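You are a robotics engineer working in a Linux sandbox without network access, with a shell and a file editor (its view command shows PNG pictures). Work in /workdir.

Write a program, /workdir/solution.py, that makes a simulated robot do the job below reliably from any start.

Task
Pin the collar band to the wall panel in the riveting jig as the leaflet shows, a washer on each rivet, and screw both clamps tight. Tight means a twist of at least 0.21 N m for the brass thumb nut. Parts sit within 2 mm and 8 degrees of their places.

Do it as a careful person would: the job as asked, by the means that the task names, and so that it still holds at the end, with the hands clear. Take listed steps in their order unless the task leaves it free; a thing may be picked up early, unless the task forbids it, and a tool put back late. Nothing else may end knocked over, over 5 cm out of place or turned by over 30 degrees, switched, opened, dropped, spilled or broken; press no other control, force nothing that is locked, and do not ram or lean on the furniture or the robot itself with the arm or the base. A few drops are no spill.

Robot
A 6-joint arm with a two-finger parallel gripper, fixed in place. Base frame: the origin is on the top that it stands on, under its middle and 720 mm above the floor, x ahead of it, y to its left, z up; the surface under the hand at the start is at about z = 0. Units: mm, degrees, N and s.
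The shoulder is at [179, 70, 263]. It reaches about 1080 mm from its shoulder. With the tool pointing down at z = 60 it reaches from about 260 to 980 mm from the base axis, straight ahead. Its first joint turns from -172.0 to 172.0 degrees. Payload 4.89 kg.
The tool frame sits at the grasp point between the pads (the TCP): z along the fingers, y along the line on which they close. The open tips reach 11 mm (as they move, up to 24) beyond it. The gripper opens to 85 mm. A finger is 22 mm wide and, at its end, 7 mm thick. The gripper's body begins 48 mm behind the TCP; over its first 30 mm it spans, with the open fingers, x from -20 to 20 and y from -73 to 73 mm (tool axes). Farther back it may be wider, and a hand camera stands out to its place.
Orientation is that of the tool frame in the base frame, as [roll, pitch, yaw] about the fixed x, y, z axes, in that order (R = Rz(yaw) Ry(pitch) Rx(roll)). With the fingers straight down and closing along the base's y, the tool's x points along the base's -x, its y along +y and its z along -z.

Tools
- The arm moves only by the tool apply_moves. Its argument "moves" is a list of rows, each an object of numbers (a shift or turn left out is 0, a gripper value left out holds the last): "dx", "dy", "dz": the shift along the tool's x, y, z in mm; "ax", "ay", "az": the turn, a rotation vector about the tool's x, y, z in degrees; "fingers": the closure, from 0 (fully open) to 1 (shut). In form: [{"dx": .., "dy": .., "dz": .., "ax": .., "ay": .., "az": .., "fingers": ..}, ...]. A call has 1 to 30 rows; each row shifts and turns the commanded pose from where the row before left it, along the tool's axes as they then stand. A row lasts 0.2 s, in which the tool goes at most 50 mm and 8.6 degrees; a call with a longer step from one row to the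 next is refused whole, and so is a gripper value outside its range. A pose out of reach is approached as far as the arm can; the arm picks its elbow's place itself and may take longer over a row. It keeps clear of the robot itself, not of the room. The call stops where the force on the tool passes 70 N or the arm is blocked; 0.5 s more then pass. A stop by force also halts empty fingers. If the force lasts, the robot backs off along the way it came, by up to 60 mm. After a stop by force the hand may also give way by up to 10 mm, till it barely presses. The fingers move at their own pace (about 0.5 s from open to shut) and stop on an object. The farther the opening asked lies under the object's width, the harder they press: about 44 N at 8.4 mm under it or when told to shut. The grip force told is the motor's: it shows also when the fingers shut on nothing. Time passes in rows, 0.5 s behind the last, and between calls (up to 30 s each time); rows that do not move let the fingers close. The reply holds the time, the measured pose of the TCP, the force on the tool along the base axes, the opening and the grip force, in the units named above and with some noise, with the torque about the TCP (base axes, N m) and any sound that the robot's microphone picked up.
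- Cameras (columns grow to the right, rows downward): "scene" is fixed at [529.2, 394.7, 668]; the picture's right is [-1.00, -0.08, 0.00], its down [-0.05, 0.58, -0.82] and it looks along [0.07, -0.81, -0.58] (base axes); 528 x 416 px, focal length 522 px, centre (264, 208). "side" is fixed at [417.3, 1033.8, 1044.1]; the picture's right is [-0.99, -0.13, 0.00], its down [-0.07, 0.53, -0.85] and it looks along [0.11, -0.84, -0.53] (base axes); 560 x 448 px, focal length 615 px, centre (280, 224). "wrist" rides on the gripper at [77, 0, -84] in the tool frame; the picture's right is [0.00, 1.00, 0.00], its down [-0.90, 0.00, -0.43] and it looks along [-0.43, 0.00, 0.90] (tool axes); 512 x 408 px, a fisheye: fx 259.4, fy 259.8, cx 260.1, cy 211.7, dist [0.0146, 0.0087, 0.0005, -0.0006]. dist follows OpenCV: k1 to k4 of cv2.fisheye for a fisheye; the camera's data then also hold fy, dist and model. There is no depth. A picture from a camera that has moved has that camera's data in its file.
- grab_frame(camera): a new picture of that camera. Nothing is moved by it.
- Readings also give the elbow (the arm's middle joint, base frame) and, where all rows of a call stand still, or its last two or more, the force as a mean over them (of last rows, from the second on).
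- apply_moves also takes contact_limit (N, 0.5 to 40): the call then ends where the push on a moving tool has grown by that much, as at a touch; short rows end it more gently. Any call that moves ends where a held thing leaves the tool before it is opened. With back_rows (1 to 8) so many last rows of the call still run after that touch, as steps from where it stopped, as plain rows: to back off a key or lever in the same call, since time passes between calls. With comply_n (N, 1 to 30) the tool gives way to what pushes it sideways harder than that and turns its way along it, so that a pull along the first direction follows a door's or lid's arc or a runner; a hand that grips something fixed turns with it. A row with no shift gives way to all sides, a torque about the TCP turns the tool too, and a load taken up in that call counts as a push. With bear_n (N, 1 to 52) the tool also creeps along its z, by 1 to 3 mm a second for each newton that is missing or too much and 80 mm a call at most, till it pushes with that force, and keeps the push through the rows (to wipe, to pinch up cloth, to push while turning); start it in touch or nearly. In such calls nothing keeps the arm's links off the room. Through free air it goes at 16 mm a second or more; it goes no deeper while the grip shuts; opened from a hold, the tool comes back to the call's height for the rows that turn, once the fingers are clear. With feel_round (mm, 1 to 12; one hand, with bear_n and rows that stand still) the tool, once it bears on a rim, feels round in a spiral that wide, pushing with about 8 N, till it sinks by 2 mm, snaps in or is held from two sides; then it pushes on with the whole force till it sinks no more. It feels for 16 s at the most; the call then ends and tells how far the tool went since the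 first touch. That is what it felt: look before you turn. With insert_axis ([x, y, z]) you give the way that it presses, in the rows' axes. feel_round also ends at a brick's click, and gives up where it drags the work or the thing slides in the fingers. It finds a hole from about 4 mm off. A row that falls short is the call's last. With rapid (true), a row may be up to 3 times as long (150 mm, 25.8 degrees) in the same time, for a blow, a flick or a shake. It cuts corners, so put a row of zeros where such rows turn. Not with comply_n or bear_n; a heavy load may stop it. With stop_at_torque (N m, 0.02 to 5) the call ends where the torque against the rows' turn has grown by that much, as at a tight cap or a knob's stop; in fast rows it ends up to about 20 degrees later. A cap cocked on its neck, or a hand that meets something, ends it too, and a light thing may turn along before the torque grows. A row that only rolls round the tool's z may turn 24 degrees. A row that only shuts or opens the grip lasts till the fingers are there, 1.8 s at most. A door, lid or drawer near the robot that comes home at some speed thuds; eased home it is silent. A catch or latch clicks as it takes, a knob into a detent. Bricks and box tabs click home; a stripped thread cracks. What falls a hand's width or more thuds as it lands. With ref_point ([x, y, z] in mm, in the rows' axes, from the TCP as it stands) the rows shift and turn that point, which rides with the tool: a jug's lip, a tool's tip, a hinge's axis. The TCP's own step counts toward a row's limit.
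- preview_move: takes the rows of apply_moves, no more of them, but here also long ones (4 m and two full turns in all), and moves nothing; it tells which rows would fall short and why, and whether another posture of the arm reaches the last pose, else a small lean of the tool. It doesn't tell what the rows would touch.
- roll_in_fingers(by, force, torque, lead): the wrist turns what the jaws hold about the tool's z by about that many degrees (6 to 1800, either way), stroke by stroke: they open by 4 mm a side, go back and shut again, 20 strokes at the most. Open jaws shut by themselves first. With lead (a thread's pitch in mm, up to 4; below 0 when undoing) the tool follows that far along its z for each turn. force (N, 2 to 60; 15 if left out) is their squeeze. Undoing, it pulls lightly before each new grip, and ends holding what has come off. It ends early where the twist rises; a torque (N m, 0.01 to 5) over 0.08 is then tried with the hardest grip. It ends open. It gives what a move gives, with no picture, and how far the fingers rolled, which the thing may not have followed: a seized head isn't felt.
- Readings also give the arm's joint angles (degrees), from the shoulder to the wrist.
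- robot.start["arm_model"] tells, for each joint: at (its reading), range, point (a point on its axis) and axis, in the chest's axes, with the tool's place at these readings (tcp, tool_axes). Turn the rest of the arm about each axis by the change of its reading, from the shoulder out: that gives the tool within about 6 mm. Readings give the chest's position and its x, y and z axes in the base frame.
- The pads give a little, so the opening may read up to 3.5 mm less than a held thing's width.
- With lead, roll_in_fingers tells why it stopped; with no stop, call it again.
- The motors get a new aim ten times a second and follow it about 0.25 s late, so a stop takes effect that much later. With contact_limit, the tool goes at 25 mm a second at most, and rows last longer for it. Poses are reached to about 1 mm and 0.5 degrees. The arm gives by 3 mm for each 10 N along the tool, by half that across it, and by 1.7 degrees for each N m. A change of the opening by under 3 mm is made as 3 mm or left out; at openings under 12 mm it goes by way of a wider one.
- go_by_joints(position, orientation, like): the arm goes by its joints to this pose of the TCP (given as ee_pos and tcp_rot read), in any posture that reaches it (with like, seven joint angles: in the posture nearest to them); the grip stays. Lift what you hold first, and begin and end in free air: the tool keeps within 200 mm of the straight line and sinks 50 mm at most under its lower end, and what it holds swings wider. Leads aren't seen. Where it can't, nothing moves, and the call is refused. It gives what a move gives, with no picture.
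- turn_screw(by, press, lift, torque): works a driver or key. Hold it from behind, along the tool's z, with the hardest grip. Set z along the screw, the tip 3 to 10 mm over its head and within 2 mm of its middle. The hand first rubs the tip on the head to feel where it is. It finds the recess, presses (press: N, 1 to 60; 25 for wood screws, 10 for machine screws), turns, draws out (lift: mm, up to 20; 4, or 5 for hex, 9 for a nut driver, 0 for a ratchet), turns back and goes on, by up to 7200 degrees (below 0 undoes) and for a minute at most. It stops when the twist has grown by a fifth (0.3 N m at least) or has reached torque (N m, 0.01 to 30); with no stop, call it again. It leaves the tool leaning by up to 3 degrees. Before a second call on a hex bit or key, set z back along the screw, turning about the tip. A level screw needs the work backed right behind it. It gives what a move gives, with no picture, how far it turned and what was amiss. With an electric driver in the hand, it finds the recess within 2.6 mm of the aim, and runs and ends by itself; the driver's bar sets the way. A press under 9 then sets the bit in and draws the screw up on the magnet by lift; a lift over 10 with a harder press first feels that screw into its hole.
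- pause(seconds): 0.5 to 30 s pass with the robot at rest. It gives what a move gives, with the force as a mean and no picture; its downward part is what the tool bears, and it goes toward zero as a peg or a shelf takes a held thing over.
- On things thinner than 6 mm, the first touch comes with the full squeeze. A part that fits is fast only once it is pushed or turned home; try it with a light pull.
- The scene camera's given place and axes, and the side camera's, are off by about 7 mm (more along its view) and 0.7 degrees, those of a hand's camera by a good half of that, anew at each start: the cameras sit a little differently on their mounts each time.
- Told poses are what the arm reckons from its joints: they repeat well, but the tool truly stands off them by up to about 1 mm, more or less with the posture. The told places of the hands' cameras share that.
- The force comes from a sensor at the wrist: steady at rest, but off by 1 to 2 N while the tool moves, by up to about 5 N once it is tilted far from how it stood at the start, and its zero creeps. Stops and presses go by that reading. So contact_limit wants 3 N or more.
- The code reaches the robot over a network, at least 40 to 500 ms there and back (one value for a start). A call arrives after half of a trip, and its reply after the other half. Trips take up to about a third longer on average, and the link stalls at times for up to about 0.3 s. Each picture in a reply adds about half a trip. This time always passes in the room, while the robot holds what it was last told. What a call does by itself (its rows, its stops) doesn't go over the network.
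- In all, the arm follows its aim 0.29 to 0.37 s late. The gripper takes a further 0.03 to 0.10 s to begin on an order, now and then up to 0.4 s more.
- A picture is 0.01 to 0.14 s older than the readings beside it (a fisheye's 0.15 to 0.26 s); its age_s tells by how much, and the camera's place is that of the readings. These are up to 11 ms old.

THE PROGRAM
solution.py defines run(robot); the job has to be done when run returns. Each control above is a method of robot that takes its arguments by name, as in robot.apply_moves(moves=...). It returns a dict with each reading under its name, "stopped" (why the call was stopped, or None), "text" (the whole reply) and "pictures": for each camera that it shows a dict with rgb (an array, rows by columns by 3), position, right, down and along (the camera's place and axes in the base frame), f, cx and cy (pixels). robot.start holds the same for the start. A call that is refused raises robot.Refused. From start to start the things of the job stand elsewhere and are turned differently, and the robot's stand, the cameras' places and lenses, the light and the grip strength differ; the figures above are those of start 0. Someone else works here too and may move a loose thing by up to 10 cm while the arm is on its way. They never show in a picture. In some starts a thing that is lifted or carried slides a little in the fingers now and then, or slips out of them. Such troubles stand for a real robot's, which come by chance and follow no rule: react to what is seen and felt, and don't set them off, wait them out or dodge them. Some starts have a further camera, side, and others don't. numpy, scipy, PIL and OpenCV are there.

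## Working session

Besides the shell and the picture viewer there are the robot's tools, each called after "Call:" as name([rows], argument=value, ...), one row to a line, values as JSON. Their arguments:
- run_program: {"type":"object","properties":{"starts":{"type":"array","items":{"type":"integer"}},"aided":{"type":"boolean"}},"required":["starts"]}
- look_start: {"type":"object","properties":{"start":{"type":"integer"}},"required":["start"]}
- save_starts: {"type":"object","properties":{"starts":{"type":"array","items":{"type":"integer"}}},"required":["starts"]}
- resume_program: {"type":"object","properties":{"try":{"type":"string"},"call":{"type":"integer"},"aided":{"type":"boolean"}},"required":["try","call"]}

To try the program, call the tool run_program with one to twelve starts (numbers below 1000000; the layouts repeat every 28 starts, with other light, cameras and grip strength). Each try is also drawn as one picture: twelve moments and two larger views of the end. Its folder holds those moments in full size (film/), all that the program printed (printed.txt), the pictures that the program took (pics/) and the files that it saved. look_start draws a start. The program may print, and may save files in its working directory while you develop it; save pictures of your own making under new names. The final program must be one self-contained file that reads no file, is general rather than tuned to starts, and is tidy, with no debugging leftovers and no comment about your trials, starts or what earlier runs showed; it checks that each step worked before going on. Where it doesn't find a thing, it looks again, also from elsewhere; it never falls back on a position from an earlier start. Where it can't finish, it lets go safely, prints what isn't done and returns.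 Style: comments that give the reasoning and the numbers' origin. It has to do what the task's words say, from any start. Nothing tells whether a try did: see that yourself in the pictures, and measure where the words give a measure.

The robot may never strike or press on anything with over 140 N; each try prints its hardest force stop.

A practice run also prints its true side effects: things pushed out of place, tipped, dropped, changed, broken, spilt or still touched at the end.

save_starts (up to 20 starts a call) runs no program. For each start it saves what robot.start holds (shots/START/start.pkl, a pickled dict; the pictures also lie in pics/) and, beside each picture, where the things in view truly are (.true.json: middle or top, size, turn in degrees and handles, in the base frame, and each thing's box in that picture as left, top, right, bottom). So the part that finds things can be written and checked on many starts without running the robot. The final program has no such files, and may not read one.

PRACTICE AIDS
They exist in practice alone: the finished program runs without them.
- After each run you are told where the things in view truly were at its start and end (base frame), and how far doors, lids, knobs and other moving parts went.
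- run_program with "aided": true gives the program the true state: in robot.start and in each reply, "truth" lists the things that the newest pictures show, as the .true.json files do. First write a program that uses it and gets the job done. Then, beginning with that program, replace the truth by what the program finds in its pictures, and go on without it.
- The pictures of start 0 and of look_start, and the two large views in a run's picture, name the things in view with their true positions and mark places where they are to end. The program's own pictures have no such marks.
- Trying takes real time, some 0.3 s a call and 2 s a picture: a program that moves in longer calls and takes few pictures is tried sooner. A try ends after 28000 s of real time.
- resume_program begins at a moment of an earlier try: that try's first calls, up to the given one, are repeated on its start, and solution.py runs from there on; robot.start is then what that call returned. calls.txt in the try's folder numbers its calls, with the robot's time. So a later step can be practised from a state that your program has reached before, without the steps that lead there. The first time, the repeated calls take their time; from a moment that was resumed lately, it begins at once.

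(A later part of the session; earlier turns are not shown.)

Call:
run_program(starts=[112,114,115,117,118,119,120,122,123,124,136,139], aided=true)

```text
start 112: the program ran to its end; ended at 1525 s after 860 calls; force stops 0; side effects: none; picture: runs/021_start112/film.png
truly, at the start (base frame, mm): toothed wall panel middle [754.0, -743.0, 28.0], turned 135.0 degrees; lipped collar band middle [829.0, -667.0, 27.0], turned 135.0 degrees; flat-head rivet middle [509.0, -256.0, 23.0], turned 154.0 degrees; copper washer middle [470.0, -314.0, 25.0], turned 135.0 degrees; flat-head rivet middle [456.0, -593.0, 5.0], turned 166.0 degrees; copper washer middle [438.0, -282.0, 25.0], turned 135.0 degrees; flat-head rivet middle [634.0, -335.0, 23.0], turned -86.0 degrees; copper washer middle [405.0, -249.0, 25.0], turned 135.0 degrees; flat-head rivet middle [430.0, -517.0, 23.0], turned 1.0 degrees; copper washer middle [373.0, -217.0, 25.0], turned 135.0 degrees; flat-head rivet middle [491.0, -186.0, 23.0], turned 148.0 degrees; copper washer middle [340.0, -184.0, 25.0], turned 135.0 degrees; strap clamp middle [529.0, -226.0, 18.0], turned -34.0 degrees; strap clamp middle [416.0, -125.0, 18.0], turned -111.0 degrees; brass thumb nut middle [386.0, -385.0, 20.0], turned -38.0 degrees; brass thumb nut middle [584.0, -675.0, 20.0], turned 26.0 degrees
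truly, at the end (base frame, mm): toothed wall panel middle [600.0, -474.0, 38.0], turned 135.0 degrees; lipped collar band middle [622.0, -453.0, 38.0], turned 135.0 degrees; flat-head rivet middle [619.0, -455.0, 38.0], turned 152.0 degrees; copper washer middle [562.0, -399.0, 33.0], turned 127.0 degrees; flat-head rivet middle [562.0, -399.0, 38.0], turned 65.0 degrees; copper washer middle [676.0, -512.0, 33.0], turned 72.0 degrees; flat-head rivet middle [675.0, -512.0, 38.0], turned -90.0 degrees; copper washer middle [619.0, -455.0, 33.0], turned 127.0 degrees; flat-head rivet middle [591.0, -427.0, 38.0], turned 4.0 degrees; copper washer middle [591.0, -427.0, 33.0], turned 121.0 degrees; flat-head rivet middle [647.0, -484.0, 38.0], turned 149.0 degrees; copper washer middle [647.0, -484.0, 33.0], turned 117.0 degrees; strap clamp middle [531.0, -368.0, 37.0], turned 135.0 degrees; strap clamp middle [707.0, -544.0, 37.0], turned -45.0 degrees; brass thumb nut middle [706.0, -543.0, 51.0], turned -58.0 degrees; brass thumb nut middle [532.0, -369.0, 51.0], turned -2.0 degrees
seated 16 sim 1525 real 5655 pics 120 troubles 2

start 114: the program ran to its end; ended at 2263 s after 1569 calls; force stops 0; side effects: none; picture: runs/021_start114/film.png
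truly, at the start (base frame, mm): toothed wall panel middle [1058.0, -293.0, 28.0], turned -180.0 degrees; lipped collar band middle [1058.0, -186.0, 27.0], turned -180.0 degrees; flat-head rivet middle [501.0, -90.0, 23.0], turned 171.0 degrees; copper washer middle [555.0, -190.0, 25.0], turned -180.0 degrees; flat-head rivet middle [814.0, -394.0, 5.0], turned -172.0 degrees; copper washer middle [509.0, -190.0, 25.0], turned -180.0 degrees; flat-head rivet middle [605.0, -102.0, 23.0], turned 164.0 degrees; copper washer middle [463.0, -190.0, 25.0], turned -180.0 degrees; flat-head rivet middle [382.0, -98.0, 23.0], turned 131.0 degrees; copper washer middle [417.0, -190.0, 25.0], turned -180.0 degrees; flat-head rivet middle [358.0, -359.0, 23.0], turned 8.0 degrees; copper washer middle [371.0, -190.0, 25.0], turned -180.0 degrees; strap clamp middle [601.0, -314.0, 18.0], turned -146.0 degrees; strap clamp middle [442.0, -354.0, 18.0], turned 45.0 degrees; brass thumb nut middle [546.0, -127.0, 20.0], turned -41.0 degrees; brass thumb nut middle [414.0, -283.0, 20.0], turned -52.0 degrees
truly, at the end (base frame, mm): toothed wall panel middle [759.0, -213.0, 38.0], turned -180.0 degrees; lipped collar band middle [760.0, -181.0, 38.0], turned -180.0 degrees; flat-head rivet middle [720.0, -185.0, 38.0], turned 172.0 degrees; copper washer middle [840.0, -185.0, 33.0], turned -127.0 degrees; flat-head rivet middle [680.0, -185.0, 38.0], turned 80.0 degrees; copper washer middle [800.0, -185.0, 33.0], turned 171.0 degrees; flat-head rivet middle [840.0, -185.0, 38.0], turned 158.0 degrees; copper washer middle [680.0, -185.0, 33.0], turned 160.0 degrees; flat-head rivet middle [760.0, -185.0, 38.0], turned 131.0 degrees; copper washer middle [720.0, -185.0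, 33.0], turned 144.0 degrees; flat-head rivet middle [800.0, -185.0, 38.0], turned 14.0 degrees; copper washer middle [760.0, -185.0, 33.0], turned 157.0 degrees; strap clamp middle [636.0, -185.0, 37.0], turned -180.0 degrees; strap clamp middle [884.0, -185.0, 37.0], turned 0.0 degrees; brass thumb nut middle [883.0, -185.0, 52.0], turned -16.0 degrees; brass thumb nut middle [460.0, -313.0, 20.0], turned -71.0 degrees
Stopped: 14 tries did not bring a nut to its place
Not in place: nut, nut
seated 14 sim 2263 real 10933 pics 220 troubles 13

start 115: the program ran to its end; ended at 2278 s after 1163 calls; force stops 0; side effects: none; picture: runs/021_start115/film.png
truly, at the start (base frame, mm): toothed wall panel middle [393.0, -142.0, 28.0], turned -90.0 degrees; lipped collar band middle [286.0, -142.0, 27.0], turned -90.0 degrees; flat-head rivet middle [252.0, -663.0, 23.0], turned 95.0 degrees; copper washer middle [290.0, -645.0, 25.0], turned -90.0 degrees; flat-head rivet middle [460.0, -507.0, 23.0], turned 146.0 degrees; copper washer middle [290.0, -691.0, 25.0], turned -90.0 degrees; flat-head rivet middle [343.0, -673.0, 23.0], turned 52.0 degrees; copper washer middle [290.0, -737.0, 25.0], turned -90.0 degrees; flat-head rivet middle [488.0, -727.0, 5.0], turned -128.0 degrees; copper washer middle [290.0, -783.0, 25.0], turned -90.0 degrees; flat-head rivet middle [197.0, -762.0, 23.0], turned -20.0 degrees; copper washer middle [290.0, -829.0, 25.0], turned -90.0 degrees; strap clamp middle [431.0, -810.0, 21.0], turned 76.0 degrees; strap clamp middle [349.0, -751.0, 23.0], turned -27.0 degrees; brass thumb nut middle [220.0, -164.0, 20.0], turned -127.0 degrees; brass thumb nut middle [411.0, -536.0, 20.0], turned -158.0 degrees
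truly, at the end (base frame, mm): toothed wall panel middle [312.0, -440.0, 38.0], turned -90.0 degrees; lipped collar band middle [281.0, -440.0, 38.0], turned -90.0 degrees; flat-head rivet middle [285.0, -440.0, 38.0], turned 104.0 degrees; copper washer middle [285.0, -480.0, 33.0], turned -81.0 degrees; flat-head rivet middle [285.0, -360.0, 38.0], turned 144.0 degrees; copper washer middle [285.0, -440.0, 33.0], turned -67.0 degrees; flat-head rivet middle [285.0, -480.0, 38.0], turned 49.0 degrees; copper washer middle [285.0, -520.0, 33.0], turned -67.0 degrees; flat-head rivet middle [285.0, -520.0, 38.0], turned 48.0 degrees; copper washer middle [285.0, -400.0, 33.0], turned -67.0 degrees; flat-head rivet middle [285.0, -400.0, 38.0], turned -17.0 degrees; copper washer middle [285.0, -360.0, 33.0], turned -91.0 degrees; strap clamp middle [285.0, -564.0, 37.0], turned -90.0 degrees; strap clamp middle [285.0, -316.0, 37.0], turned 90.0 degrees; brass thumb nut middle [284.0, -322.0, 73.0], turned 86.0 degrees; brass thumb nut middle [285.0, -317.0, 58.0], turned 30.0 degrees
Stopped: a nut goes neither down its stud nor off it
Not in place: nut, nut
seated 14 sim 2278 real 9063 pics 178 troubles 9

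start 117: the program ran to its end; ended at 3139 s after 2427 calls; force stops 0; side effects: none; picture: runs/021_start117/film.png
truly, at the start (base frame, mm): toothed wall panel middle [1058.0, -143.0, 28.0], turned 180.0 degrees; lipped collar band middle [1058.0, -36.0, 27.0], turned 180.0 degrees; flat-head rivet middle [420.0, -135.0, 23.0], turned 68.0 degrees; copper washer middle [555.0, -40.0, 25.0], turned 180.0 degrees; flat-head rivet middle [498.0, -245.0, 5.0], turned -148.0 degrees; copper washer middle [509.0, -40.0, 25.0], turned 180.0 degrees; flat-head rivet middle [384.0, -11.0, 23.0], turned -14.0 degrees; copper washer middle [463.0, -40.0, 25.0], turned 180.0 degrees; flat-head rivet middle [508.0, -126.0, 23.0], turned -93.0 degrees; copper washer middle [417.0, -40.0, 25.0], turned 180.0 degrees; flat-head rivet middle [612.0, 57.0, 23.0], turned 105.0 degrees; copper washer middle [371.0, -40.0, 25.0], turned 180.0 degrees; strap clamp middle [526.0, 67.0, 18.0], turned -167.0 degrees; strap clamp middle [420.0, 44.0, 18.0], turned 105.0 degrees; brass thumb nut middle [561.0, -229.0, 12.0], turned 3.0 degrees; brass thumb nut middle [969.0, 25.0, 20.0], turned -100.0 degrees
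truly, at the end (base frame, mm): toothed wall panel middle [759.0, -63.0, 38.0], turned -180.0 degrees; lipped collar band middle [760.0, -31.0, 38.0], turned -180.0 degrees; copper washer middle [720.0, -35.0, 33.0], turned -177.0 degrees; flat-head rivet middle [680.0, -35.0, 38.0], turned 167.0 degrees; flat-head rivet middle [720.0, -35.0, 38.0], turned -16.0 degrees; copper washer middle [840.0, -35.0, 33.0], turned 176.0 degrees; copper washer middle [680.0, -35.0, 33.0], turned -146.0 degrees; strap clamp middle [636.0, -35.0, 37.0], turned -180.0 degrees; strap clamp middle [884.0, -34.0, 37.0], turned 0.0 degrees; brass thumb nut middle [878.0, -33.0, 66.0], turned -20.0 degrees; brass thumb nut middle [883.0, -35.0, 51.0], turned -116.0 degrees; riveting jig middle [760.0, -52.0, 34.0], turned -180.0 degrees; seam kit board middle [760.0, -70.0, 14.0], turned 180.0 degrees; seam leaflet middle [1038.0, -332.0, 133.0], turned 180.0 degrees
Stopped: 14 tries did not bring a nut to its place
Not in place: nut
seated 15 sim 3138 real 8235 pics 512 troubles 21

start 118: the program ran to its end; ended at 1164 s after 710 calls; force stops 0; side effects: none; picture: runs/021_start118/film.png
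truly, at the start (base frame, mm): toothed wall panel middle [1058.0, -193.0, 28.0], turned 180.0 degrees; lipped collar band middle [1058.0, -86.0, 27.0], turned 180.0 degrees; flat-head rivet middle [500.0, -141.0, 31.0], turned 7.0 degrees; copper washer middle [555.0, -90.0, 25.0], turned -180.0 degrees; flat-head rivet middle [655.0, 15.0, 23.0], turned -159.0 degrees; copper washer middle [509.0, -90.0, 25.0], turned -180.0 degrees; flat-head rivet middle [533.0, -38.0, 23.0], turned -41.0 degrees; copper washer middle [463.0, -90.0, 25.0], turned -180.0 degrees; flat-head rivet middle [552.0, -211.0, 17.0], turned -45.0 degrees; copper washer middle [417.0, -90.0, 25.0], turned -180.0 degrees; flat-head rivet middle [540.0, -2.0, 23.0], turned -15.0 degrees; copper washer middle [371.0, -90.0, 25.0], turned -180.0 degrees; strap clamp middle [591.0, -241.0, 18.0], turned -159.0 degrees; strap clamp middle [435.0, -231.0, 18.0], turned 62.0 degrees; brass thumb nut middle [776.0, -250.0, 20.0], turned 37.0 degrees; brass thumb nut middle [962.0, -18.0, 20.0], turned 155.0 degrees
truly, at the end (base frame, mm): toothed wall panel middle [760.0, -112.0, 38.0], turned 180.0 degrees; lipped collar band middle [761.0, -81.0, 38.0], turned 180.0 degrees; flat-head rivet middle [720.0, -85.0, 38.0], turned 6.0 degrees; copper washer middle [680.0, -85.0, 33.0], turned -174.0 degrees; flat-head rivet middle [800.0, -85.0, 38.0], turned -154.0 degrees; copper washer middle [720.0, -85.0, 33.0], turned -142.0 degrees; flat-head rivet middle [840.0, -85.0, 38.0], turned -35.0 degrees; copper washer middle [760.0, -85.0, 33.0], turned -158.0 degrees; flat-head rivet middle [680.0, -85.0, 38.0], turned -167.0 degrees; copper washer middle [800.0, -85.0, 33.0], turned -156.0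 degrees; flat-head rivet middle [760.0, -85.0, 38.0], turned -11.0 degrees; copper washer middle [840.0, -85.0, 33.0], turned -159.0 degrees; strap clamp middle [884.0, -85.0, 37.0], turned 0.0 degrees; strap clamp middle [635.0, -85.0, 37.0], turned 180.0 degrees; brass thumb nut middle [883.0, -85.0, 51.0], turned 19.0 degrees; brass thumb nut middle [637.0, -85.0, 51.0], turned 126.0 degrees
seated 16 sim 1164 real 5060 pics 101 troubles 0

start 119: the program ran to its end; ended at 3467 s after 2576 calls; force stops 0; side effects: none; picture: runs/021_start119/film.png
truly, at the start (base frame, mm): toothed wall panel middle [1058.0, -143.0, 28.0], turned 180.0 degrees; lipped collar band middle [1058.0, -36.0, 27.0], turned 180.0 degrees; flat-head rivet middle [496.0, 37.0, 23.0], turned -93.0 degrees; copper washer middle [555.0, -40.0, 25.0], turned 180.0 degrees; flat-head rivet middle [770.0, -190.0, 23.0], turned -15.0 degrees; copper washer middle [509.0, -40.0, 25.0], turned 180.0 degrees; flat-head rivet middle [624.0, -201.0, 23.0], turned 72.0 degrees; copper washer middle [463.0, -40.0, 25.0], turned 180.0 degrees; flat-head rivet middle [470.0, -3.0, 23.0], turned -93.0 degrees; copper washer middle [417.0, -40.0, 25.0], turned 180.0 degrees; flat-head rivet middle [435.0, -207.0, 23.0], turned 5.0 degrees; copper washer middle [371.0, -40.0, 25.0], turned 180.0 degrees; strap clamp middle [447.0, 68.0, 18.0], turned -171.0 degrees; strap clamp middle [698.0, -224.0, 16.0], turned 146.0 degrees; brass thumb nut middle [997.0, 18.0, 20.0], turned -179.0 degrees; brass thumb nut middle [709.0, 52.0, 20.0], turned -167.0 degrees
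truly, at the end (base frame, mm): toothed wall panel middle [759.0, -62.0, 38.0], turned -180.0 degrees; lipped collar band middle [760.0, -31.0, 38.0], turned -180.0 degrees; copper washer middle [679.0, -35.0, 33.0], turned 172.0 degrees; copper washer middle [720.0, -35.0, 33.0], turned -157.0 degrees; copper washer middle [840.0, -34.0, 33.0], turned -177.0 degrees; copper washer middle [760.0, -34.0, 33.0], turned -156.0 degrees; flat-head rivet middle [680.0, -35.0, 38.0], turned 7.0 degrees; copper washer middle [800.0, -35.0, 33.0], turned -113.0 degrees; strap clamp middle [884.0, -34.0, 37.0], turned 0.0 degrees; strap clamp middle [636.0, -35.0, 37.0], turned -180.0 degrees; brass thumb nut middle [883.0, -35.0, 66.0], turned 105.0 degrees; brass thumb nut middle [883.0, -35.0, 51.0], turned 167.0 degrees; seam kit board middle [760.0, -70.0, 14.0], turned 180.0 degrees; riveting jig middle [760.0, -52.0, 34.0], turned -180.0 degrees; seam leaflet middle [1040.0, -345.0, 133.0], turned 180.0 degrees
Stopped: 14 tries did not bring a nut to its place
Not in place: nut
seated 15 sim 3467 real 8251 pics 556 troubles 19

start 120: the program ran to its end; ended at 4061 s after 2755 calls; force stops 0; side effects: none; picture: runs/021_start120/film.png
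truly, at the start (base frame, mm): toothed wall panel middle [753.0, -743.0, 28.0], turned 135.0 degrees; lipped collar band middle [829.0, -667.0, 27.0], turned 135.0 degrees; flat-head rivet middle [554.0, -269.0, 23.0], turned 155.0 degrees; copper washer middle [470.0, -315.0, 25.0], turned 135.0 degrees; flat-head rivet middle [250.0, -329.0, 23.0], turned 25.0 degrees; copper washer middle [438.0, -282.0, 25.0], turned 135.0 degrees; flat-head rivet middle [394.0, -504.0, 11.0], turned -120.0 degrees; copper washer middle [405.0, -250.0, 25.0], turned 135.0 degrees; flat-head rivet middle [447.0, -178.0, 23.0], turned 75.0 degrees; copper washer middle [373.0, -217.0, 25.0], turned 135.0 degrees; flat-head rivet middle [384.0, -472.0, 23.0], turned 12.0 degrees; copper washer middle [340.0, -185.0, 25.0], turned 135.0 degrees; strap clamp middle [309.0, -402.0, 17.0], turned 25.0 degrees; strap clamp middle [248.0, -244.0, 18.0], turned 72.0 degrees; brass thumb nut middle [814.0, -542.0, 20.0], turned -7.0 degrees; brass thumb nut middle [622.0, -339.0, 20.0], turned 58.0 degrees
truly, at the end (base frame, mm): toothed wall panel middle [600.0, -475.0, 38.0], turned 135.0 degrees; lipped collar band middle [622.0, -453.0, 38.0], turned 135.0 degrees; flat-head rivet middle [619.0, -456.0, 38.0], turned 156.0 degrees; flat-head rivet middle [676.0, -512.0, 38.0], turned 14.0 degrees; copper washer middle [591.0, -428.0, 33.0], turned 83.0 degrees; flat-head rivet middle [562.0, -399.0, 38.0], turned -124.0 degrees; copper washer middle [562.0, -399.0, 33.0], turned 97.0 degrees; flat-head rivet middle [591.0, -427.0, 38.0], turned 80.0 degrees; copper washer middle [676.0, -512.0, 33.0], turned 83.0 degrees; strap clamp middle [530.0, -369.0, 37.0], turned 135.0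 degrees; strap clamp middle [706.0, -544.0, 37.0], turned -43.0 degrees; brass thumb nut middle [706.0, -544.0, 66.0], turned 128.0 degrees; brass thumb nut middle [706.0, -543.0, 51.0], turned 40.0 degrees; riveting jig middle [606.0, -469.0, 34.0], turned 135.0 degrees; seam kit board middle [594.0, -481.0, 14.0], turned 135.0 degrees; seam leaflet middle [601.0, -868.0, 133.0], turned 134.0 degrees
Stopped: 14 tries did not bring a nut to its place
Not in place: nut
seated 15 sim 4060 real 12064 pics 582 troubles 23

start 122: the program ran to its end; ended at 1953 s after 1337 calls; force stops 0; side effects: none; picture: runs/021_start122/film.png
truly, at the start (base frame, mm): toothed wall panel middle [1058.0, -293.0, 28.0], turned 180.0 degrees; lipped collar band middle [1058.0, -186.0, 27.0], turned 180.0 degrees; flat-head rivet middle [349.0, -321.0, 23.0], turned 71.0 degrees; copper washer middle [555.0, -190.0, 25.0], turned 180.0 degrees; flat-head rivet middle [597.0, -369.0, 23.0], turned -89.0 degrees; copper washer middle [509.0, -190.0, 25.0], turned 180.0 degrees; flat-head rivet middle [504.0, -136.0, 23.0], turned 163.0 degrees; copper washer middle [463.0, -190.0, 25.0], turned 180.0 degrees; flat-head rivet middle [375.0, -152.0, 23.0], turned 95.0 degrees; copper washer middle [417.0, -190.0, 25.0], turned 180.0 degrees; flat-head rivet middle [526.0, -279.0, 23.0], turned 23.0 degrees; copper washer middle [371.0, -190.0, 25.0], turned 180.0 degrees; strap clamp middle [553.0, -329.0, 18.0], turned -61.0 degrees; strap clamp middle [452.0, -385.0, 6.0], turned -178.0 degrees; brass thumb nut middle [974.0, -83.0, 20.0], turned 123.0 degrees; brass thumb nut middle [713.0, -360.0, 20.0], turned -44.0 degrees
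truly, at the end (base frame, mm): toothed wall panel middle [760.0, -211.0, 38.0], turned -180.0 degrees; lipped collar band middle [760.0, -180.0, 38.0], turned -180.0 degrees; flat-head rivet middle [800.0, -184.0, 38.0], turned 64.0 degrees; copper washer middle [680.0, -184.0, 33.0], turned -173.0 degrees; flat-head rivet middle [840.0, -184.0, 38.0], turned -91.0 degrees; copper washer middle [760.0, -184.0, 33.0], turned 127.0 degrees; flat-head rivet middle [760.0, -184.0, 38.0], turned 169.0 degrees; copper washer middle [800.0, -184.0, 33.0], turned 128.0 degrees; flat-head rivet middle [720.0, -184.0, 38.0], turned 92.0 degrees; copper washer middle [840.0, -184.0, 33.0], turned -121.0 degrees; flat-head rivet middle [680.0, -184.0, 38.0], turned 21.0 degrees; copper washer middle [720.0, -184.0, 33.0], turned 159.0 degrees; strap clamp middle [884.0, -184.0, 37.0], turned 1.0 degrees; strap clamp middle [636.0, -184.0, 37.0], turned -180.0 degrees; brass thumb nut middle [838.0, 1509.0, -706.0], turned 98.0 degrees; brass thumb nut middle [883.0, -184.0, 51.0], turned -49.0 degrees
Stopped: 14 tries did not bring a nut to its place
Not in place: nut, nut
seated 14 sim 1953 real 7691 pics 202 troubles 13

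start 123: the program ran to its end; ended at 4122 s after 2849 calls; force stops 0; side effects: none; picture: runs/021_start123/film.png
truly, at the start (base frame, mm): toothed wall panel middle [1058.0, -93.0, 28.0], turned 180.0 degrees; lipped collar band middle [1058.0, 14.0, 27.0], turned 180.0 degrees; flat-head rivet middle [355.0, 55.0, 23.0], turned 38.0 degrees; copper washer middle [555.0, 10.0, 25.0], turned 180.0 degrees; flat-head rivet middle [477.0, -102.0, 23.0], turned -106.0 degrees; copper washer middle [509.0, 10.0, 25.0], turned 180.0 degrees; flat-head rivet middle [348.0, -167.0, 23.0], turned -7.0 degrees; copper washer middle [463.0, 10.0, 25.0], turned 180.0 degrees; flat-head rivet middle [581.0, -150.0, 23.0], turned 104.0 degrees; copper washer middle [417.0, 10.0, 25.0], turned 180.0 degrees; flat-head rivet middle [519.0, 83.0, 23.0], turned 16.0 degrees; copper washer middle [371.0, 10.0, 25.0], turned 180.0 degrees; strap clamp middle [681.0, -178.0, 14.0], turned -39.0 degrees; strap clamp middle [408.0, 79.0, 18.0], turned -15.0 degrees; brass thumb nut middle [486.0, -144.0, 20.0], turned 117.0 degrees; brass thumb nut middle [855.0, -129.0, 20.0], turned 133.0 degrees
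truly, at the end (base frame, mm): toothed wall panel middle [759.0, -12.0, 38.0], turned -180.0 degrees; lipped collar band middle [760.0, 19.0, 38.0], turned -180.0 degrees; flat-head rivet middle [680.0, 15.0, 38.0], turned 45.0 degrees; flat-head rivet middle [840.0, 15.0, 38.0], turned -112.0 degrees; flat-head rivet middle [720.0, 15.0, 38.0], turned -2.0 degrees; copper washer middle [719.0, 15.0, 33.0], turned 148.0 degrees; copper washer middle [840.0, 15.0, 33.0], turned 128.0 degrees; copper washer middle [680.0, 15.0, 33.0], turned 154.0 degrees; strap clamp middle [636.0, 15.0, 37.0], turned 180.0 degrees; strap clamp middle [884.0, 15.0, 37.0], turned 0.0 degrees; brass thumb nut middle [883.0, 15.0, 51.0], turned 86.0 degrees; brass thumb nut middle [884.0, 12.0, 66.0], turned 85.0 degrees; riveting jig middle [760.0, -2.0, 34.0], turned -180.0 degrees; seam kit board middle [760.0, -20.0, 14.0], turned 180.0 degrees; seam leaflet middle [1043.0, -295.0, 133.0], turned -180.0 degrees
Stopped: 14 tries did not bring a nut to its place
Not in place: nut
seated 15 sim 4121 real 11805 pics 597 troubles 25

start 124: the program crashed; ended at 7 s after 6 calls; force stops 0; side effects: none; picture: runs/021_start124/film.png
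truly, at the start (base frame, mm): toothed wall panel middle [393.0, -142.0, 28.0], turned -90.0 degrees; lipped collar band middle [286.0, -142.0, 27.0], turned -90.0 degrees; flat-head rivet middle [401.0, -654.0, 23.0], turned 77.0 degrees; copper washer middle [290.0, -645.0, 25.0], turned -90.0 degrees; flat-head rivet middle [217.0, -829.0, 23.0], turned 28.0 degrees; copper washer middle [290.0, -691.0, 25.0], turned -90.0 degrees; flat-head rivet middle [402.0, -602.0, 23.0], turned 80.0 degrees; copper washer middle [290.0, -737.0, 25.0], turned -90.0 degrees; flat-head rivet middle [432.0, -765.0, 23.0], turned -128.0 degrees; copper washer middle [290.0, -783.0, 25.0], turned -90.0 degrees; flat-head rivet middle [427.0, -855.0, 23.0], turned 149.0 degrees; copper washer middle [290.0, -829.0, 25.0], turned -90.0 degrees; strap clamp middle [463.0, -454.0, 18.0], turned -106.0 degrees; strap clamp middle [233.0, -719.0, 18.0], turned -40.0 degrees; brass thumb nut middle [199.0, -490.0, 20.0], turned 6.0 degrees; brass thumb nut middle [479.0, -774.0, 13.0], turned -63.0 degrees
truly, at the end (base frame, mm): toothed wall panel middle [393.0, -142.0, 28.0], turned -90.0 degrees; lipped collar band middle [286.0, -142.0, 27.0], turned -90.0 degrees; flat-head rivet middle [401.0, -654.0, 23.0], turned 77.0 degrees; copper washer middle [290.0, -645.0, 25.0], turned -90.0 degrees; flat-head rivet middle [217.0, -829.0, 23.0], turned 28.0 degrees; copper washer middle [290.0, -691.0, 25.0], turned -90.0 degrees; flat-head rivet middle [402.0, -602.0, 23.0], turned 80.0 degrees; copper washer middle [290.0, -737.0, 25.0], turned -90.0 degrees; flat-head rivet middle [432.0, -765.0, 23.0], turned -128.0 degrees; copper washer middle [290.0, -783.0, 25.0], turned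 -90.0 degrees; flat-head rivet middle [427.0, -855.0, 23.0], turned 149.0 degrees; copper washer middle [290.0, -829.0, 25.0], turned -90.0 degrees; strap clamp middle [463.0, -454.0, 18.0], turned -106.0 degrees; strap clamp middle [233.0, -719.0, 18.0], turned -40.0 degrees; brass thumb nut middle [199.0, -490.0, 20.0], turned 6.0 degrees; brass thumb nut middle [479.0, -774.0, 13.0], turned -63.0 degrees
Stopped: the jig is not to be seen
Not in place: rivet, rivet, rivet, rivet, rivet, panel, band, washer, washer, washer, washer, washer, clamp, clamp, nut, nut
Traceback (most recent call last):
  File "solution.py", line 1747, in run
    print('seated',len(CELL[0].seated),'sim',round(CELL[0].arm.state['time']),'real',round(time.time()-t0),'pics',len(SHOTS),'troubles',sum('TROUBLE' in l for l in LOG))
                       ~~~~^^^
IndexError: list index out of range

start 136: the program ran to its end; ended at 1393 s after 765 calls; force stops 0; side effects: none; picture: runs/021_start136/film.png
truly, at the start (base frame, mm): toothed wall panel middle [393.0, -142.0, 28.0], turned -90.0 degrees; lipped collar band middle [286.0, -142.0, 27.0], turned -90.0 degrees; flat-head rivet middle [196.0, -437.0, 23.0], turned 127.0 degrees; copper washer middle [290.0, -645.0, 25.0], turned -90.0 degrees; flat-head rivet middle [332.0, -797.0, 23.0], turned 105.0 degrees; copper washer middle [290.0, -691.0, 25.0], turned -90.0 degrees; flat-head rivet middle [404.0, -603.0, 23.0], turned -107.0 degrees; copper washer middle [290.0, -737.0, 25.0], turned -90.0 degrees; flat-head rivet middle [413.0, -560.0, 23.0], turned -97.0 degrees; copper washer middle [290.0, -783.0, 25.0], turned -90.0 degrees; flat-head rivet middle [207.0, -703.0, 23.0], turned 173.0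 degrees; copper washer middle [290.0, -829.0, 25.0], turned -90.0 degrees; strap clamp middle [398.0, -733.0, 18.0], turned 91.0 degrees; strap clamp middle [405.0, -641.0, 18.0], turned 5.0 degrees; brass thumb nut middle [195.0, -254.0, 20.0], turned 4.0 degrees; brass thumb nut middle [439.0, -454.0, 20.0], turned 5.0 degrees
truly, at the end (base frame, mm): toothed wall panel middle [313.0, -440.0, 38.0], turned -90.0 degrees; lipped collar band middle [281.0, -440.0, 38.0], turned -90.0 degrees; flat-head rivet middle [285.0, -360.0, 38.0], turned 126.0 degrees; copper washer middle [285.0, -480.0, 33.0], turned -89.0 degrees; flat-head rivet middle [285.0, -520.0, 38.0], turned 113.0 degrees; copper washer middle [285.0, -440.0, 33.0], turned -66.0 degrees; flat-head rivet middle [285.0, -480.0, 38.0], turned -106.0 degrees; copper washer middle [286.0, -520.0, 33.0], turned -72.0 degrees; flat-head rivet middle [285.0, -400.0, 38.0], turned -96.0 degrees; copper washer middle [285.0, -360.0, 33.0], turned -112.0 degrees; flat-head rivet middle [285.0, -440.0, 38.0], turned -180.0 degrees; copper washer middle [285.0, -400.0, 33.0], turned -65.0 degrees; strap clamp middle [284.0, -563.0, 37.0], turned -90.0 degrees; strap clamp middle [285.0, -315.0, 37.0], turned 90.0 degrees; brass thumb nut middle [285.0, -563.0, 51.0], turned -23.0 degrees; brass thumb nut middle [285.0, -317.0, 51.0], turned -22.0 degrees
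seated 16 sim 1392 real 5763 pics 100 troubles 0

start 139: the program ran to its end; ended at 2338 s after 1417 calls; force stops 0; side effects: none; picture: runs/021_start139/film.png
truly, at the start (base frame, mm): toothed wall panel middle [753.0, -743.0, 28.0], turned 135.0 degrees; lipped collar band middle [829.0, -667.0, 27.0], turned 135.0 degrees; flat-head rivet middle [363.0, -157.0, 23.0], turned 45.0 degrees; copper washer middle [470.0, -315.0, 25.0], turned 135.0 degrees; flat-head rivet middle [685.0, -416.0, 23.0], turned -122.0 degrees; copper washer middle [438.0, -282.0, 25.0], turned 135.0 degrees; flat-head rivet middle [632.0, -341.0, 23.0], turned 135.0 degrees; copper washer middle [405.0, -250.0, 25.0], turned 135.0 degrees; flat-head rivet middle [359.0, -398.0, 23.0], turned 69.0 degrees; copper washer middle [373.0, -217.0, 25.0], turned 135.0 degrees; flat-head rivet middle [221.0, -301.0, 23.0], turned -163.0 degrees; copper washer middle [340.0, -185.0, 25.0], turned 135.0 degrees; strap clamp middle [454.0, -143.0, 18.0], turned -177.0 degrees; strap clamp middle [353.0, -333.0, 18.0], turned -58.0 degrees; brass thumb nut middle [508.0, -623.0, 10.0], turned -155.0 degrees; brass thumb nut middle [643.0, -657.0, 20.0], turned -142.0 degrees
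truly, at the end (base frame, mm): toothed wall panel middle [599.0, -474.0, 38.0], turned 135.0 degrees; lipped collar band middle [621.0, -452.0, 38.0], turned 135.0 degrees; flat-head rivet middle [647.0, -483.0, 38.0], turned 42.0 degrees; copper washer middle [675.0, -511.0, 33.0], turned 69.0 degrees; flat-head rivet middle [590.0, -426.0, 38.0], turned -126.0 degrees; copper washer middle [561.0, -398.0, 33.0], turned 128.0 degrees; flat-head rivet middle [675.0, -511.0, 38.0], turned 136.0 degrees; copper washer middle [618.0, -455.0, 33.0], turned 109.0 degrees; flat-head rivet middle [619.0, -455.0, 38.0], turned 74.0 degrees; copper washer middle [590.0, -426.0, 33.0], turned 131.0 degrees; flat-head rivet middle [562.0, -398.0, 38.0], turned -168.0 degrees; copper washer middle [647.0, -483.0, 33.0], turned 120.0 degrees; strap clamp middle [707.0, -543.0, 37.0], turned -45.0 degrees; strap clamp middle [531.0, -368.0, 37.0], turned 135.0 degrees; brass thumb nut middle [436.0, -495.0, 20.0], turned -172.0 degrees; brass thumb nut middle [706.0, -542.0, 51.0], turned -145.0 degrees
Stopped: 14 tries did not bring a nut to its place
Not in place: nut, nut
seated 14 sim 2338 real 9076 pics 208 troubles 13
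```

```bash
cd /workdir; for s in 114 115 117 119; do echo "=== $s"; grep -v "slide\|anchor\|confirm\| down \| off \|shut" runs/021_start$s/log.txt | awk '/== nut/{f=1} f' | cut -c1-190 | head -24; done
```

```text
=== 114
  766 c528 p96 == nut [214.  -58.2  19.5] 0 (1502, 0.99, 0.81, True, 2) True 0 0
  788 c545 p98 load [0.1 0.3 0. ] 0.78 true [0.6 0.8 0.1] tilt 1/1
  798 c555 p98 in 7.0 of 11.0 True [-0.1, 0.1, 0.6]
  848 c556 p98 roll 720.0 78.0 None [179.3  -0.7 135.2]
  850 c558 p98 TROUBLE a move was refused (the controller broke the call off; the robot may have moved) [214. -58.  19.]
  914 c568 p102 sits washer 0.4 0.95
  914 c568 p102 sits washer 0.4 0.28
  914 c568 p102 sits washer 0.6 0.79
  914 c568 p102 sits washer 0.6 0.49
  914 c568 p102 sits washer 0.6 1.0
  914 c568 p102 sits washer 0.7 0.97
  926 c574 p105 == nut [-123.5    0.1   53.2] 1 (1820, 0.79, 0.81, False, 3) True 0 1
  947 c589 p106 STOP stopped in row 5: the held thing left the tool; the commanded pose is now the measured one 0.0 
  947 c589 p106 TROUBLE a move was stopped in row 5: the held thing left the tool [-123.    0.   54.]
  961 c599 p110 sits washer 0.3 1.0
  961 c599 p110 sits washer 0.6 0.46
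  961 c599 p110 sits washer 0.8 0.75
  961 c599 p110 sits washer 0.6 1.0
  961 c599 p110 sits washer 0.6 0.96
  972 c605 p113 == nut [-123.4    0.4   53.5] 1 (1878, 0.82, 0.82, False, 3) True 0 -1
  990 c617 p114 STOP stopped in row 5: the held thing left the tool; the commanded pose is now the measured one 0.0 
  990 c617 p114 TROUBLE a move was stopped in row 5: the held thing left the tool [-123.   -1.   51.]
 1004 c627 p118 sits washer 0.1 0.97
 1004 c627 p118 sits washer 0.6 0.22
=== 115
  794 c485 p96 == nut [-275.2  -64.9   19.5] 0 (1540, 1.0, 0.65, True, 2) False 0 25
  833 c506 p99 == nut [ 95.5 126.2  19.5] 0 (1539, 0.99, 0.68, True, 2) True 0 0
  854 c523 p101 load [0.1 0.1 0. ] 0.37 true [ 0.5  0.3 -0.2] tilt 0/0
  860 c527 p101 in 7.6 of 11.0 True [0.7, -0.9, 0.4]
  903 c528 p101 roll 720.0 77.1 None [-179.8    0.3   30.3]
  950 c530 p101 roll 720.0 74.8 None [179.7   0.5  30.4]
  956 c532 p101 TROUBLE a move was refused (the controller broke the call off; the robot may have moved) [ 96. 126.  19.]
 1013 c542 p105 sits washer 0.5 0.96
 1013 c542 p105 sits washer 0.3 1.0
 1013 c542 p105 sits washer 0.7 0.93
 1013 c542 p105 sits washer 0.4 0.93
 1013 c542 p105 sits washer 0.4 1.0
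 1023 c548 p108 == nut [-122.7   -0.4   50.2] 2 (2003, 0.9, 0.77, False, 3) True 0 2
 1038 c556 p109 STOP stopped in row 5: the held thing left the tool; the commanded pose is now the measured one 0.0 
 1038 c556 p109 TROUBLE a move was stopped in row 5: the held thing left the tool [-123.   -0.   52.]
 1054 c566 p113 sits washer 0.7 0.89
 1054 c566 p113 sits washer 0.3 0.97
 1054 c566 p113 sits washer 0.7 0.92
 1054 c566 p113 sits washer 0.3 0.9
 1054 c566 p113 sits washer 0.2 0.84
 1064 c572 p116 == nut [-122.5   -0.2   50.4] 3 (2036, 0.92, 0.77, False, 3) True 0 3
 1080 c580 p117 STOP stopped in row 5: the held thing left the tool; the commanded pose is now the measured one 0.0 
 1080 c580 p117 TROUBLE a move was stopped in row 5: the held thing left the tool [-122.   -1.   52.]
 1094 c590 p121 sits washer 0.5 0.86
=== 117
  971 c519 p100 == nut [-208.9  -60.    19.5] 0 (1501, 0.99, 0.78, True, 2) True 0 0
  988 c529 p102 load [-0.3 -0.1  0. ] 0.74 true [ 0.5 -0.2 -1.1] tilt 0/0
 1001 c539 p102 in 6.7 of 11.0 True [1.5, 1.6, -1.5]
 1001 c540 p102 TROUBLE a move was refused (the controller broke the call off; the robot may have moved) [-209.  -60.   19.]
 1050 c541 p102 STOP stopped in row 5: the held thing left the tool; the commanded pose is now the measured one 0.0 
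 1050 c541 p102 TROUBLE a move was stopped in row 5: the held thing left the tool [-209.  -60.   19.]
 1070 c551 p106 sits washer 0.2 0.95
 1070 c551 p106 sits washer 0.4 0.97
 1070 c551 p106 sits washer 0.7 0.97
 1070 c551 p106 sits washer 0.6 1.0
 1070 c551 p106 sits washer 0.3 0.95
 1085 c557 p109 == nut [-122.9    0.1   56.3] 1 (2186, 0.96, 0.75, False, 3) True 0 -1
 1109 c572 p110 STOP stopped in row 5: the held thing left the tool; the commanded pose is now the measured one 0.0 
 1109 c572 p110 TROUBLE a move was stopped in row 5: the held thing left the tool [-124.    1.   51.]
 1129 c582 p114 sits washer 0.3 0.95
 1129 c582 p114 sits washer 0.4 1.0
 1129 c582 p114 sits washer 0.8 0.97
 1129 c582 p114 sits washer 0.5 1.0
 1129 c582 p114 sits washer 0.3 0.95
 1144 c588 p117 == nut [-123.1   -0.1   55.9] 2 (2151, 0.96, 0.73, False, 3) True 0 -2
 1168 c603 p118 STOP stopped in row 5: the held thing left the tool; the commanded pose is now the measured one 0.0 
 1168 c603 p118 TROUBLE a move was stopped in row 5: the held thing left the tool [-123.   -1.   56.]
 1188 c613 p122 sits washer 0.3 0.96
 1188 c613 p122 sits washer 0.4 1.0
=== 119
 1024 c503 p101 == nut [-23.8 -71.7  19.5] 0 (1492, 0.98, 0.73, True, 2) True 0 0
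 1053 c520 p103 load [-0.2  0.2  0.8] 0.79 true [ 0.9 -0.6 -1. ] tilt 1/0
 1062 c525 p103 in 6.4 of 11.0 True [-0.3, -0.2, 0.3]
 1062 c526 p103 TROUBLE a move was refused (the controller broke the call off; the robot may have moved) [-24. -72.  19.]
 1109 c527 p103 STOP stopped in row 5: the held thing left the tool; the commanded pose is now the measured one 0.0 
 1109 c527 p103 TROUBLE a move was stopped in row 5: the held thing left the tool [-24. -72.  19.]
 1129 c537 p107 sits washer 0.1 0.95
 1129 c537 p107 sits washer 0.1 0.38
 1129 c537 p107 sits washer 0.2 0.8
 1129 c537 p107 sits washer 0.5 0.63
 1129 c537 p107 sits washer 0.2 1.0
 1129 c537 p107 sits washer 0.6 0.97
 1144 c543 p110 == nut [-123.1    0.3   56. ] 2 (1751, 0.76, 0.8, False, 3) True 0 1
 1169 c558 p111 STOP stopped in row 5: the held thing left the tool; the commanded pose is now the measured one 0.0 
 1169 c558 p111 TROUBLE a move was stopped in row 5: the held thing left the tool [-124.   -1.   51.]
 1190 c568 p115 sits washer 0.2 0.95
 1190 c568 p115 sits washer 0.2 0.64
 1190 c568 p115 sits washer 0.3 0.84
 1190 c568 p115 sits washer 0.3 1.0
 1190 c568 p115 sits washer 0.6 0.95
 1207 c574 p118 == nut [-122.8    0.4   56.1] 1 (2163, 0.95, 0.83, False, 3) True 4 0
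 1232 c589 p119 STOP stopped in row 4: the held thing left the tool; the commanded pose is now the measured one 0.0 
 1232 c589 p119 TROUBLE a move was stopped in row 4: the held thing left the tool [-124.    0.   55.]
 1254 c599 p123 sits washer 0.1 0.93
```

```bash
cd /workdir && grep -c "broke the call" runs/021_*/log.txt; grep -l "broke the call" runs/0[01]*/log.txt runs/020*/log.txt; for s in 112 118 120 122 123 136 139; do echo "== $s"; grep "roll\|broke\|tighten" runs/021_start$s/log.txt | cut -c1-130 | head -12; done; sed -n '538,543p' runs/021_start117/calls.txt | cut -c1-250; ls runs/021_start117 runs/021_start124; cat runs/021_start124/calls.txt | cut -c1-200; uptime
```

```text
runs/021_start112/log.txt:0
runs/021_start114/log.txt:1
runs/021_start115/log.txt:1
runs/021_start117/log.txt:1
runs/021_start118/log.txt:0
runs/021_start119/log.txt:1
runs/021_start120/log.txt:1
runs/021_start122/log.txt:1
runs/021_start123/log.txt:1
runs/021_start136/log.txt:0
runs/021_start139/log.txt:1
== 112
 1180 c622 p114 roll 720.0 77.6 None [179.5  -0.2 -15.1]
 1227 c624 p114 roll 720.0 75.3 None [179.5   0.1 -14.8]
 1274 c626 p114 roll 720.0 72.5 None [179.6   0.  -15.4]
 1292 c628 p114 roll 9.0 72.8 the twist at the wrist rose to the torque asked for [179.7   0.  149.2]
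 1302 c632 p114 tighten 0.32 22.2 stopped in row 15: the torque grew by the amount asked; the commanded pose is now the measured o
 1390 c664 p118 roll 720.0 78.9 None [-179.8    0.5  -15.3]
 1437 c666 p118 roll 720.0 73.2 None [-179.6    0.3  -15. ]
 1485 c668 p118 roll 720.0 73.7 None [179.5  -0.1 -14.9]
 1503 c670 p118 roll 9.0 73.8 the twist at the wrist rose to the torque asked for [-180.     0.1  143.9]
 1514 c674 p118 tighten 0.32 21.6 stopped in row 17: the torque grew by the amount asked; the commanded pose is now the measured o
== 118
  815 c511 p95 roll 720.0 77.6 None [179.7  -0.3  60.2]
  862 c513 p95 roll 720.0 75.2 None [-179.8   -0.7   59.8]
  908 c515 p95 roll 720.0 73.2 None [-179.9    0.6   59.6]
  926 c517 p95 roll 8.0 73.1 the twist at the wrist rose to the torque asked for [-180.     0.2 -137.4]
  935 c521 p95 tighten 0.32 24.5 stopped in row 15: the torque grew by the amount asked; the commanded pose is now the measured on
 1012 c548 p99 roll 720.0 78.2 None [179.4   0.1  30. ]
 1059 c550 p99 roll 720.0 75.9 None [179.7   0.1  30.2]
 1107 c552 p99 roll 720.0 72.9 None [179.4   0.   30.1]
 1125 c554 p99 roll 8.0 73.9 the twist at the wrist rose to the torque asked for [ 179.7    0.1 -174.4]
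 1139 c558 p99 tighten 0.32 23.6 None [-0.09, -0.17, 0.13]
 1151 c562 p99 tighten 0.28 23.9 None [-0.08, -0.18, 0.14]
 1156 c566 p99 tighten 0.24 23.7 stopped in row 3: the torque grew by the amount asked; the commanded pose is now the measured one
== 120
  866 c468 p91 TROUBLE a move was refused (the controller broke the call off; the robot may have moved) [ 81. -85.  20.]
 1334 c637 p129 roll 720.0 86.4 None [179.9  -0.5 119.6]
 1388 c639 p129 roll 720.0 85.2 None [-179.8    0.   119.7]
 1441 c641 p129 roll 720.0 81.0 None [-179.8    0.6  119.7]
 1494 c643 p129 roll 720.0 82.4 None [179.6  -0.3 120. ]
 1546 c645 p129 roll 720.0 82.3 None [-180.    -0.1  119.2]
 1557 c647 p129 roll -160.0 87.7 it has come off its thread and is still held [179.8   0.  -80.1]
 1804 c739 p153 roll 720.0 86.9 None [-179.3    0.2  119.8]
 1858 c741 p153 roll 720.0 84.1 None [-179.5    0.   120.5]
 1911 c743 p153 roll 720.0 82.8 None [-179.6    0.3  119.5]
 1964 c745 p153 roll 720.0 82.9 None [-179.7    0.2  120.6]
 2016 c747 p153 roll 720.0 81.6 None [-179.7   -0.1  119.6]
== 122
  804 c479 p101 roll 720.0 78.4 None [-179.7    0.4   45.1]
  852 c481 p101 roll 720.0 76.2 None [179.9   0.7  44.9]
  857 c483 p101 TROUBLE a move was refused (the controller broke the call off; the robot may have moved) [ 47. 175.  19.]
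== 123
  822 c461 p93 roll 720.0 78.5 None [-179.2   -0.1  179.8]
  823 c463 p93 TROUBLE a move was refused (the controller broke the call off; the robot may have moved) [274. 159.  19.]
 1169 c603 p127 roll 720.0 86.1 None [-180.    -0.4   90. ]
 1215 c605 p127 roll 720.0 83.9 None [-179.4   -0.3   89.6]
 1262 c607 p127 roll 720.0 83.2 None [-179.6    0.4   89.8]
 1319 c609 p127 roll 720.0 80.6 None [179.6   0.5  79.2]
 1365 c611 p127 roll 720.0 80.7 None [179.4   0.1  89.9]
 1402 c613 p127 roll -410.0 85.7 it has come off its thread and is still held [179.8   0.6 -40.4]
 1583 c694 p143 roll 720.0 85.0 None [179.6   0.  104.3]
 1629 c696 p143 roll 720.0 82.7 None [-179.8   -0.2  103.7]
 1676 c698 p143 roll 720.0 82.6 None [-179.6   -0.1  104.2]
 1723 c700 p143 roll 720.0 82.5 None [-179.9    0.8  104.1]
== 136
 1000 c560 p94 roll 720.0 76.7 None [-179.6   -0.7   30.4]
 1047 c562 p94 roll 720.0 73.6 None [-179.3   -0.1   30.5]
 1095 c564 p94 roll 720.0 73.3 None [-180.     0.4   29.8]
 1114 c566 p94 roll 8.0 73.4 the twist at the wrist rose to the torque asked for [-180.     0.  -175.3]
 1128 c570 p94 tighten 0.32 20.6 None [0.08, -0.06, 0.1]
 1142 c574 p94 tighten 0.28 20.6 None [0.13, -0.02, 0.09]
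 1152 c578 p94 tighten 0.24 20.6 stopped in row 21: the torque grew by the amount asked; the commanded pose is now the measured on
 1242 c609 p98 roll 720.0 78.0 None [-179.6    0.4  -30. ]
 1291 c611 p98 roll 720.0 74.9 None [-179.3    0.2  -29.8]
 1347 c613 p98 roll 671.0 73.4 the twist at the wrist rose to the torque asked for [-179.8    0.5   27.7]
 1363 c617 p98 tighten 0.32 21.1 None [0.03, 0.02, 0.11]
 1376 c621 p98 tighten 0.28 20.7 None [0.0, 0.02, 0.13]
== 139
  922 c495 p103 roll 720.0 78.2 None [-179.9    0.1   15.1]
  973 c497 p103 roll 720.0 75.7 None [-179.8   -0.5   15.2]
  974 c499 p103 TROUBLE a move was refused (the controller broke the call off; the robot may have moved) [-77. 132.  20.]
538 797.2 s preview_move
539 797.5 s preview_move
540 799.7 s apply_moves
541 800.0 s grab_frame
542 802.0 s apply_moves
543 802.4 s preview_move
runs/021_start117:
calls.txt
film
film.png
log.txt
pics
printed.txt
shots.pkl
solution.py

runs/021_start124:
calls.txt
film
film.png
pics
printed.txt
shots.pkl
solution.py
1 2.0 s grab_frame
2 2.3 s grab_frame
3 4.3 s grab_frame
4 4.6 s grab_frame
5 6.5 s grab_frame
6 6.8 s grab_frame
 13:55:27 up 12:58,  0 users,  load average: 0.13, 0.09, 0.09
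```

```bash
cd /workdir && for s in 114 115 117 119 120 122 123 139; do echo "== $s"; grep -n -B1 -A2 "roll_in" runs/021_start$s/calls.txt | head -14 | cut -d: -f2- | sed 's/^[0-9]*-//' | tr '\n' ';' | cut -c1-420; echo; done; ls -l --time-style=full-iso runs/021_start117/pics | sed -n '200,212p' | cut -c24-
```

```text
== 114
693 798.4 s apply_moves;694 848.5 s roll_in_fingers;695 849.5 s apply_moves;696 899.0 s apply_moves;

== 115
671 860.5 s apply_moves;672 902.7 s roll_in_fingers;673 908.1 s apply_moves;674 950.5 s roll_in_fingers;675 955.9 s apply_moves;676 1000.0 s apply_moves;-;909 1251.1 s apply_moves;910 1301.3 s roll_in_fingers;911 1302.3 s apply_moves;912 1353.1 s roll_in_fingers;913 1354.1 s apply_moves;914 1405.2 s roll_in_fingers;915 1406.4 s apply_moves;

== 117
943 1417.3 s apply_moves;944 1467.1 s roll_in_fingers;945 1468.3 s apply_moves;946 1518.4 s roll_in_fingers;947 1519.5 s apply_moves;948 1569.9 s roll_in_fingers;949 1571.1 s apply_moves;950 1622.0 s roll_in_fingers;951 1623.1 s apply_moves;952 1635.5 s roll_in_fingers;953 1637.1 s apply_moves;954 1638.6 s apply_moves;

== 119
890 1423.1 s apply_moves;891 1473.7 s roll_in_fingers;892 1475.0 s apply_moves;893 1526.2 s roll_in_fingers;894 1527.4 s apply_moves;895 1577.3 s roll_in_fingers;896 1578.6 s apply_moves;897 1593.6 s roll_in_fingers;898 1597.2 s apply_moves;899 1598.9 s apply_moves;

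== 120
820 1283.0 s apply_moves;821 1334.2 s roll_in_fingers;822 1335.3 s apply_moves;823 1387.6 s roll_in_fingers;824 1388.9 s apply_moves;825 1440.9 s roll_in_fingers;826 1442.2 s apply_moves;827 1493.5 s roll_in_fingers;828 1494.7 s apply_moves;829 1546.1 s roll_in_fingers;830 1547.4 s apply_moves;831 1556.6 s roll_in_fingers;832 1558.7 s apply_moves;833 1559.3 s preview_move;

== 122
622 761.9 s apply_moves;623 803.8 s roll_in_fingers;624 809.3 s apply_moves;625 851.5 s roll_in_fingers;626 856.9 s apply_moves;627 900.6 s apply_moves;

== 123
588 772.2 s apply_moves;589 821.6 s roll_in_fingers;590 822.7 s apply_moves;591 871.6 s apply_moves;-;788 1128.0 s apply_moves;789 1168.7 s roll_in_fingers;790 1174.2 s apply_moves;791 1215.3 s roll_in_fingers;792 1220.8 s apply_moves;793 1262.5 s roll_in_fingers;794 1267.9 s apply_moves;795 1318.6 s roll_in_fingers;796 1324.3 s apply_moves;

== 139
641 873.2 s apply_moves;642 922.3 s roll_in_fingers;643 923.4 s apply_moves;644 972.9 s roll_in_fingers;645 974.0 s apply_moves;646 1021.8 s apply_moves;

t    269 1970-01-01 00:00:00.000000000 +0000 1327_wrist.json
t 310864 1970-01-01 00:00:00.000000000 +0000 1327_wrist.png
t    272 1970-01-01 00:00:00.000000000 +0000 1331_wrist.json
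t 312998 1970-01-01 00:00:00.000000000 +0000 1331_wrist.png
t    267 1970-01-01 00:00:00.000000000 +0000 1335_wrist.json
t 313506 1970-01-01 00:00:00.000000000 +0000 1335_wrist.png
t    272 1970-01-01 00:00:00.000000000 +0000 1339_wrist.json
t 309942 1970-01-01 00:00:00.000000000 +0000 1339_wrist.png
t    267 1970-01-01 00:00:00.000000000 +0000 1343_wrist.json
t 313857 1970-01-01 00:00:00.000000000 +0000 1343_wrist.png
t    272 1970-01-01 00:00:00.000000000 +0000 1347_wrist.json
t 318429 1970-01-01 00:00:00.000000000 +0000 1347_wrist.png
t    272 1970-01-01 00:00:00.000000000 +0000 134_wrist.json
```

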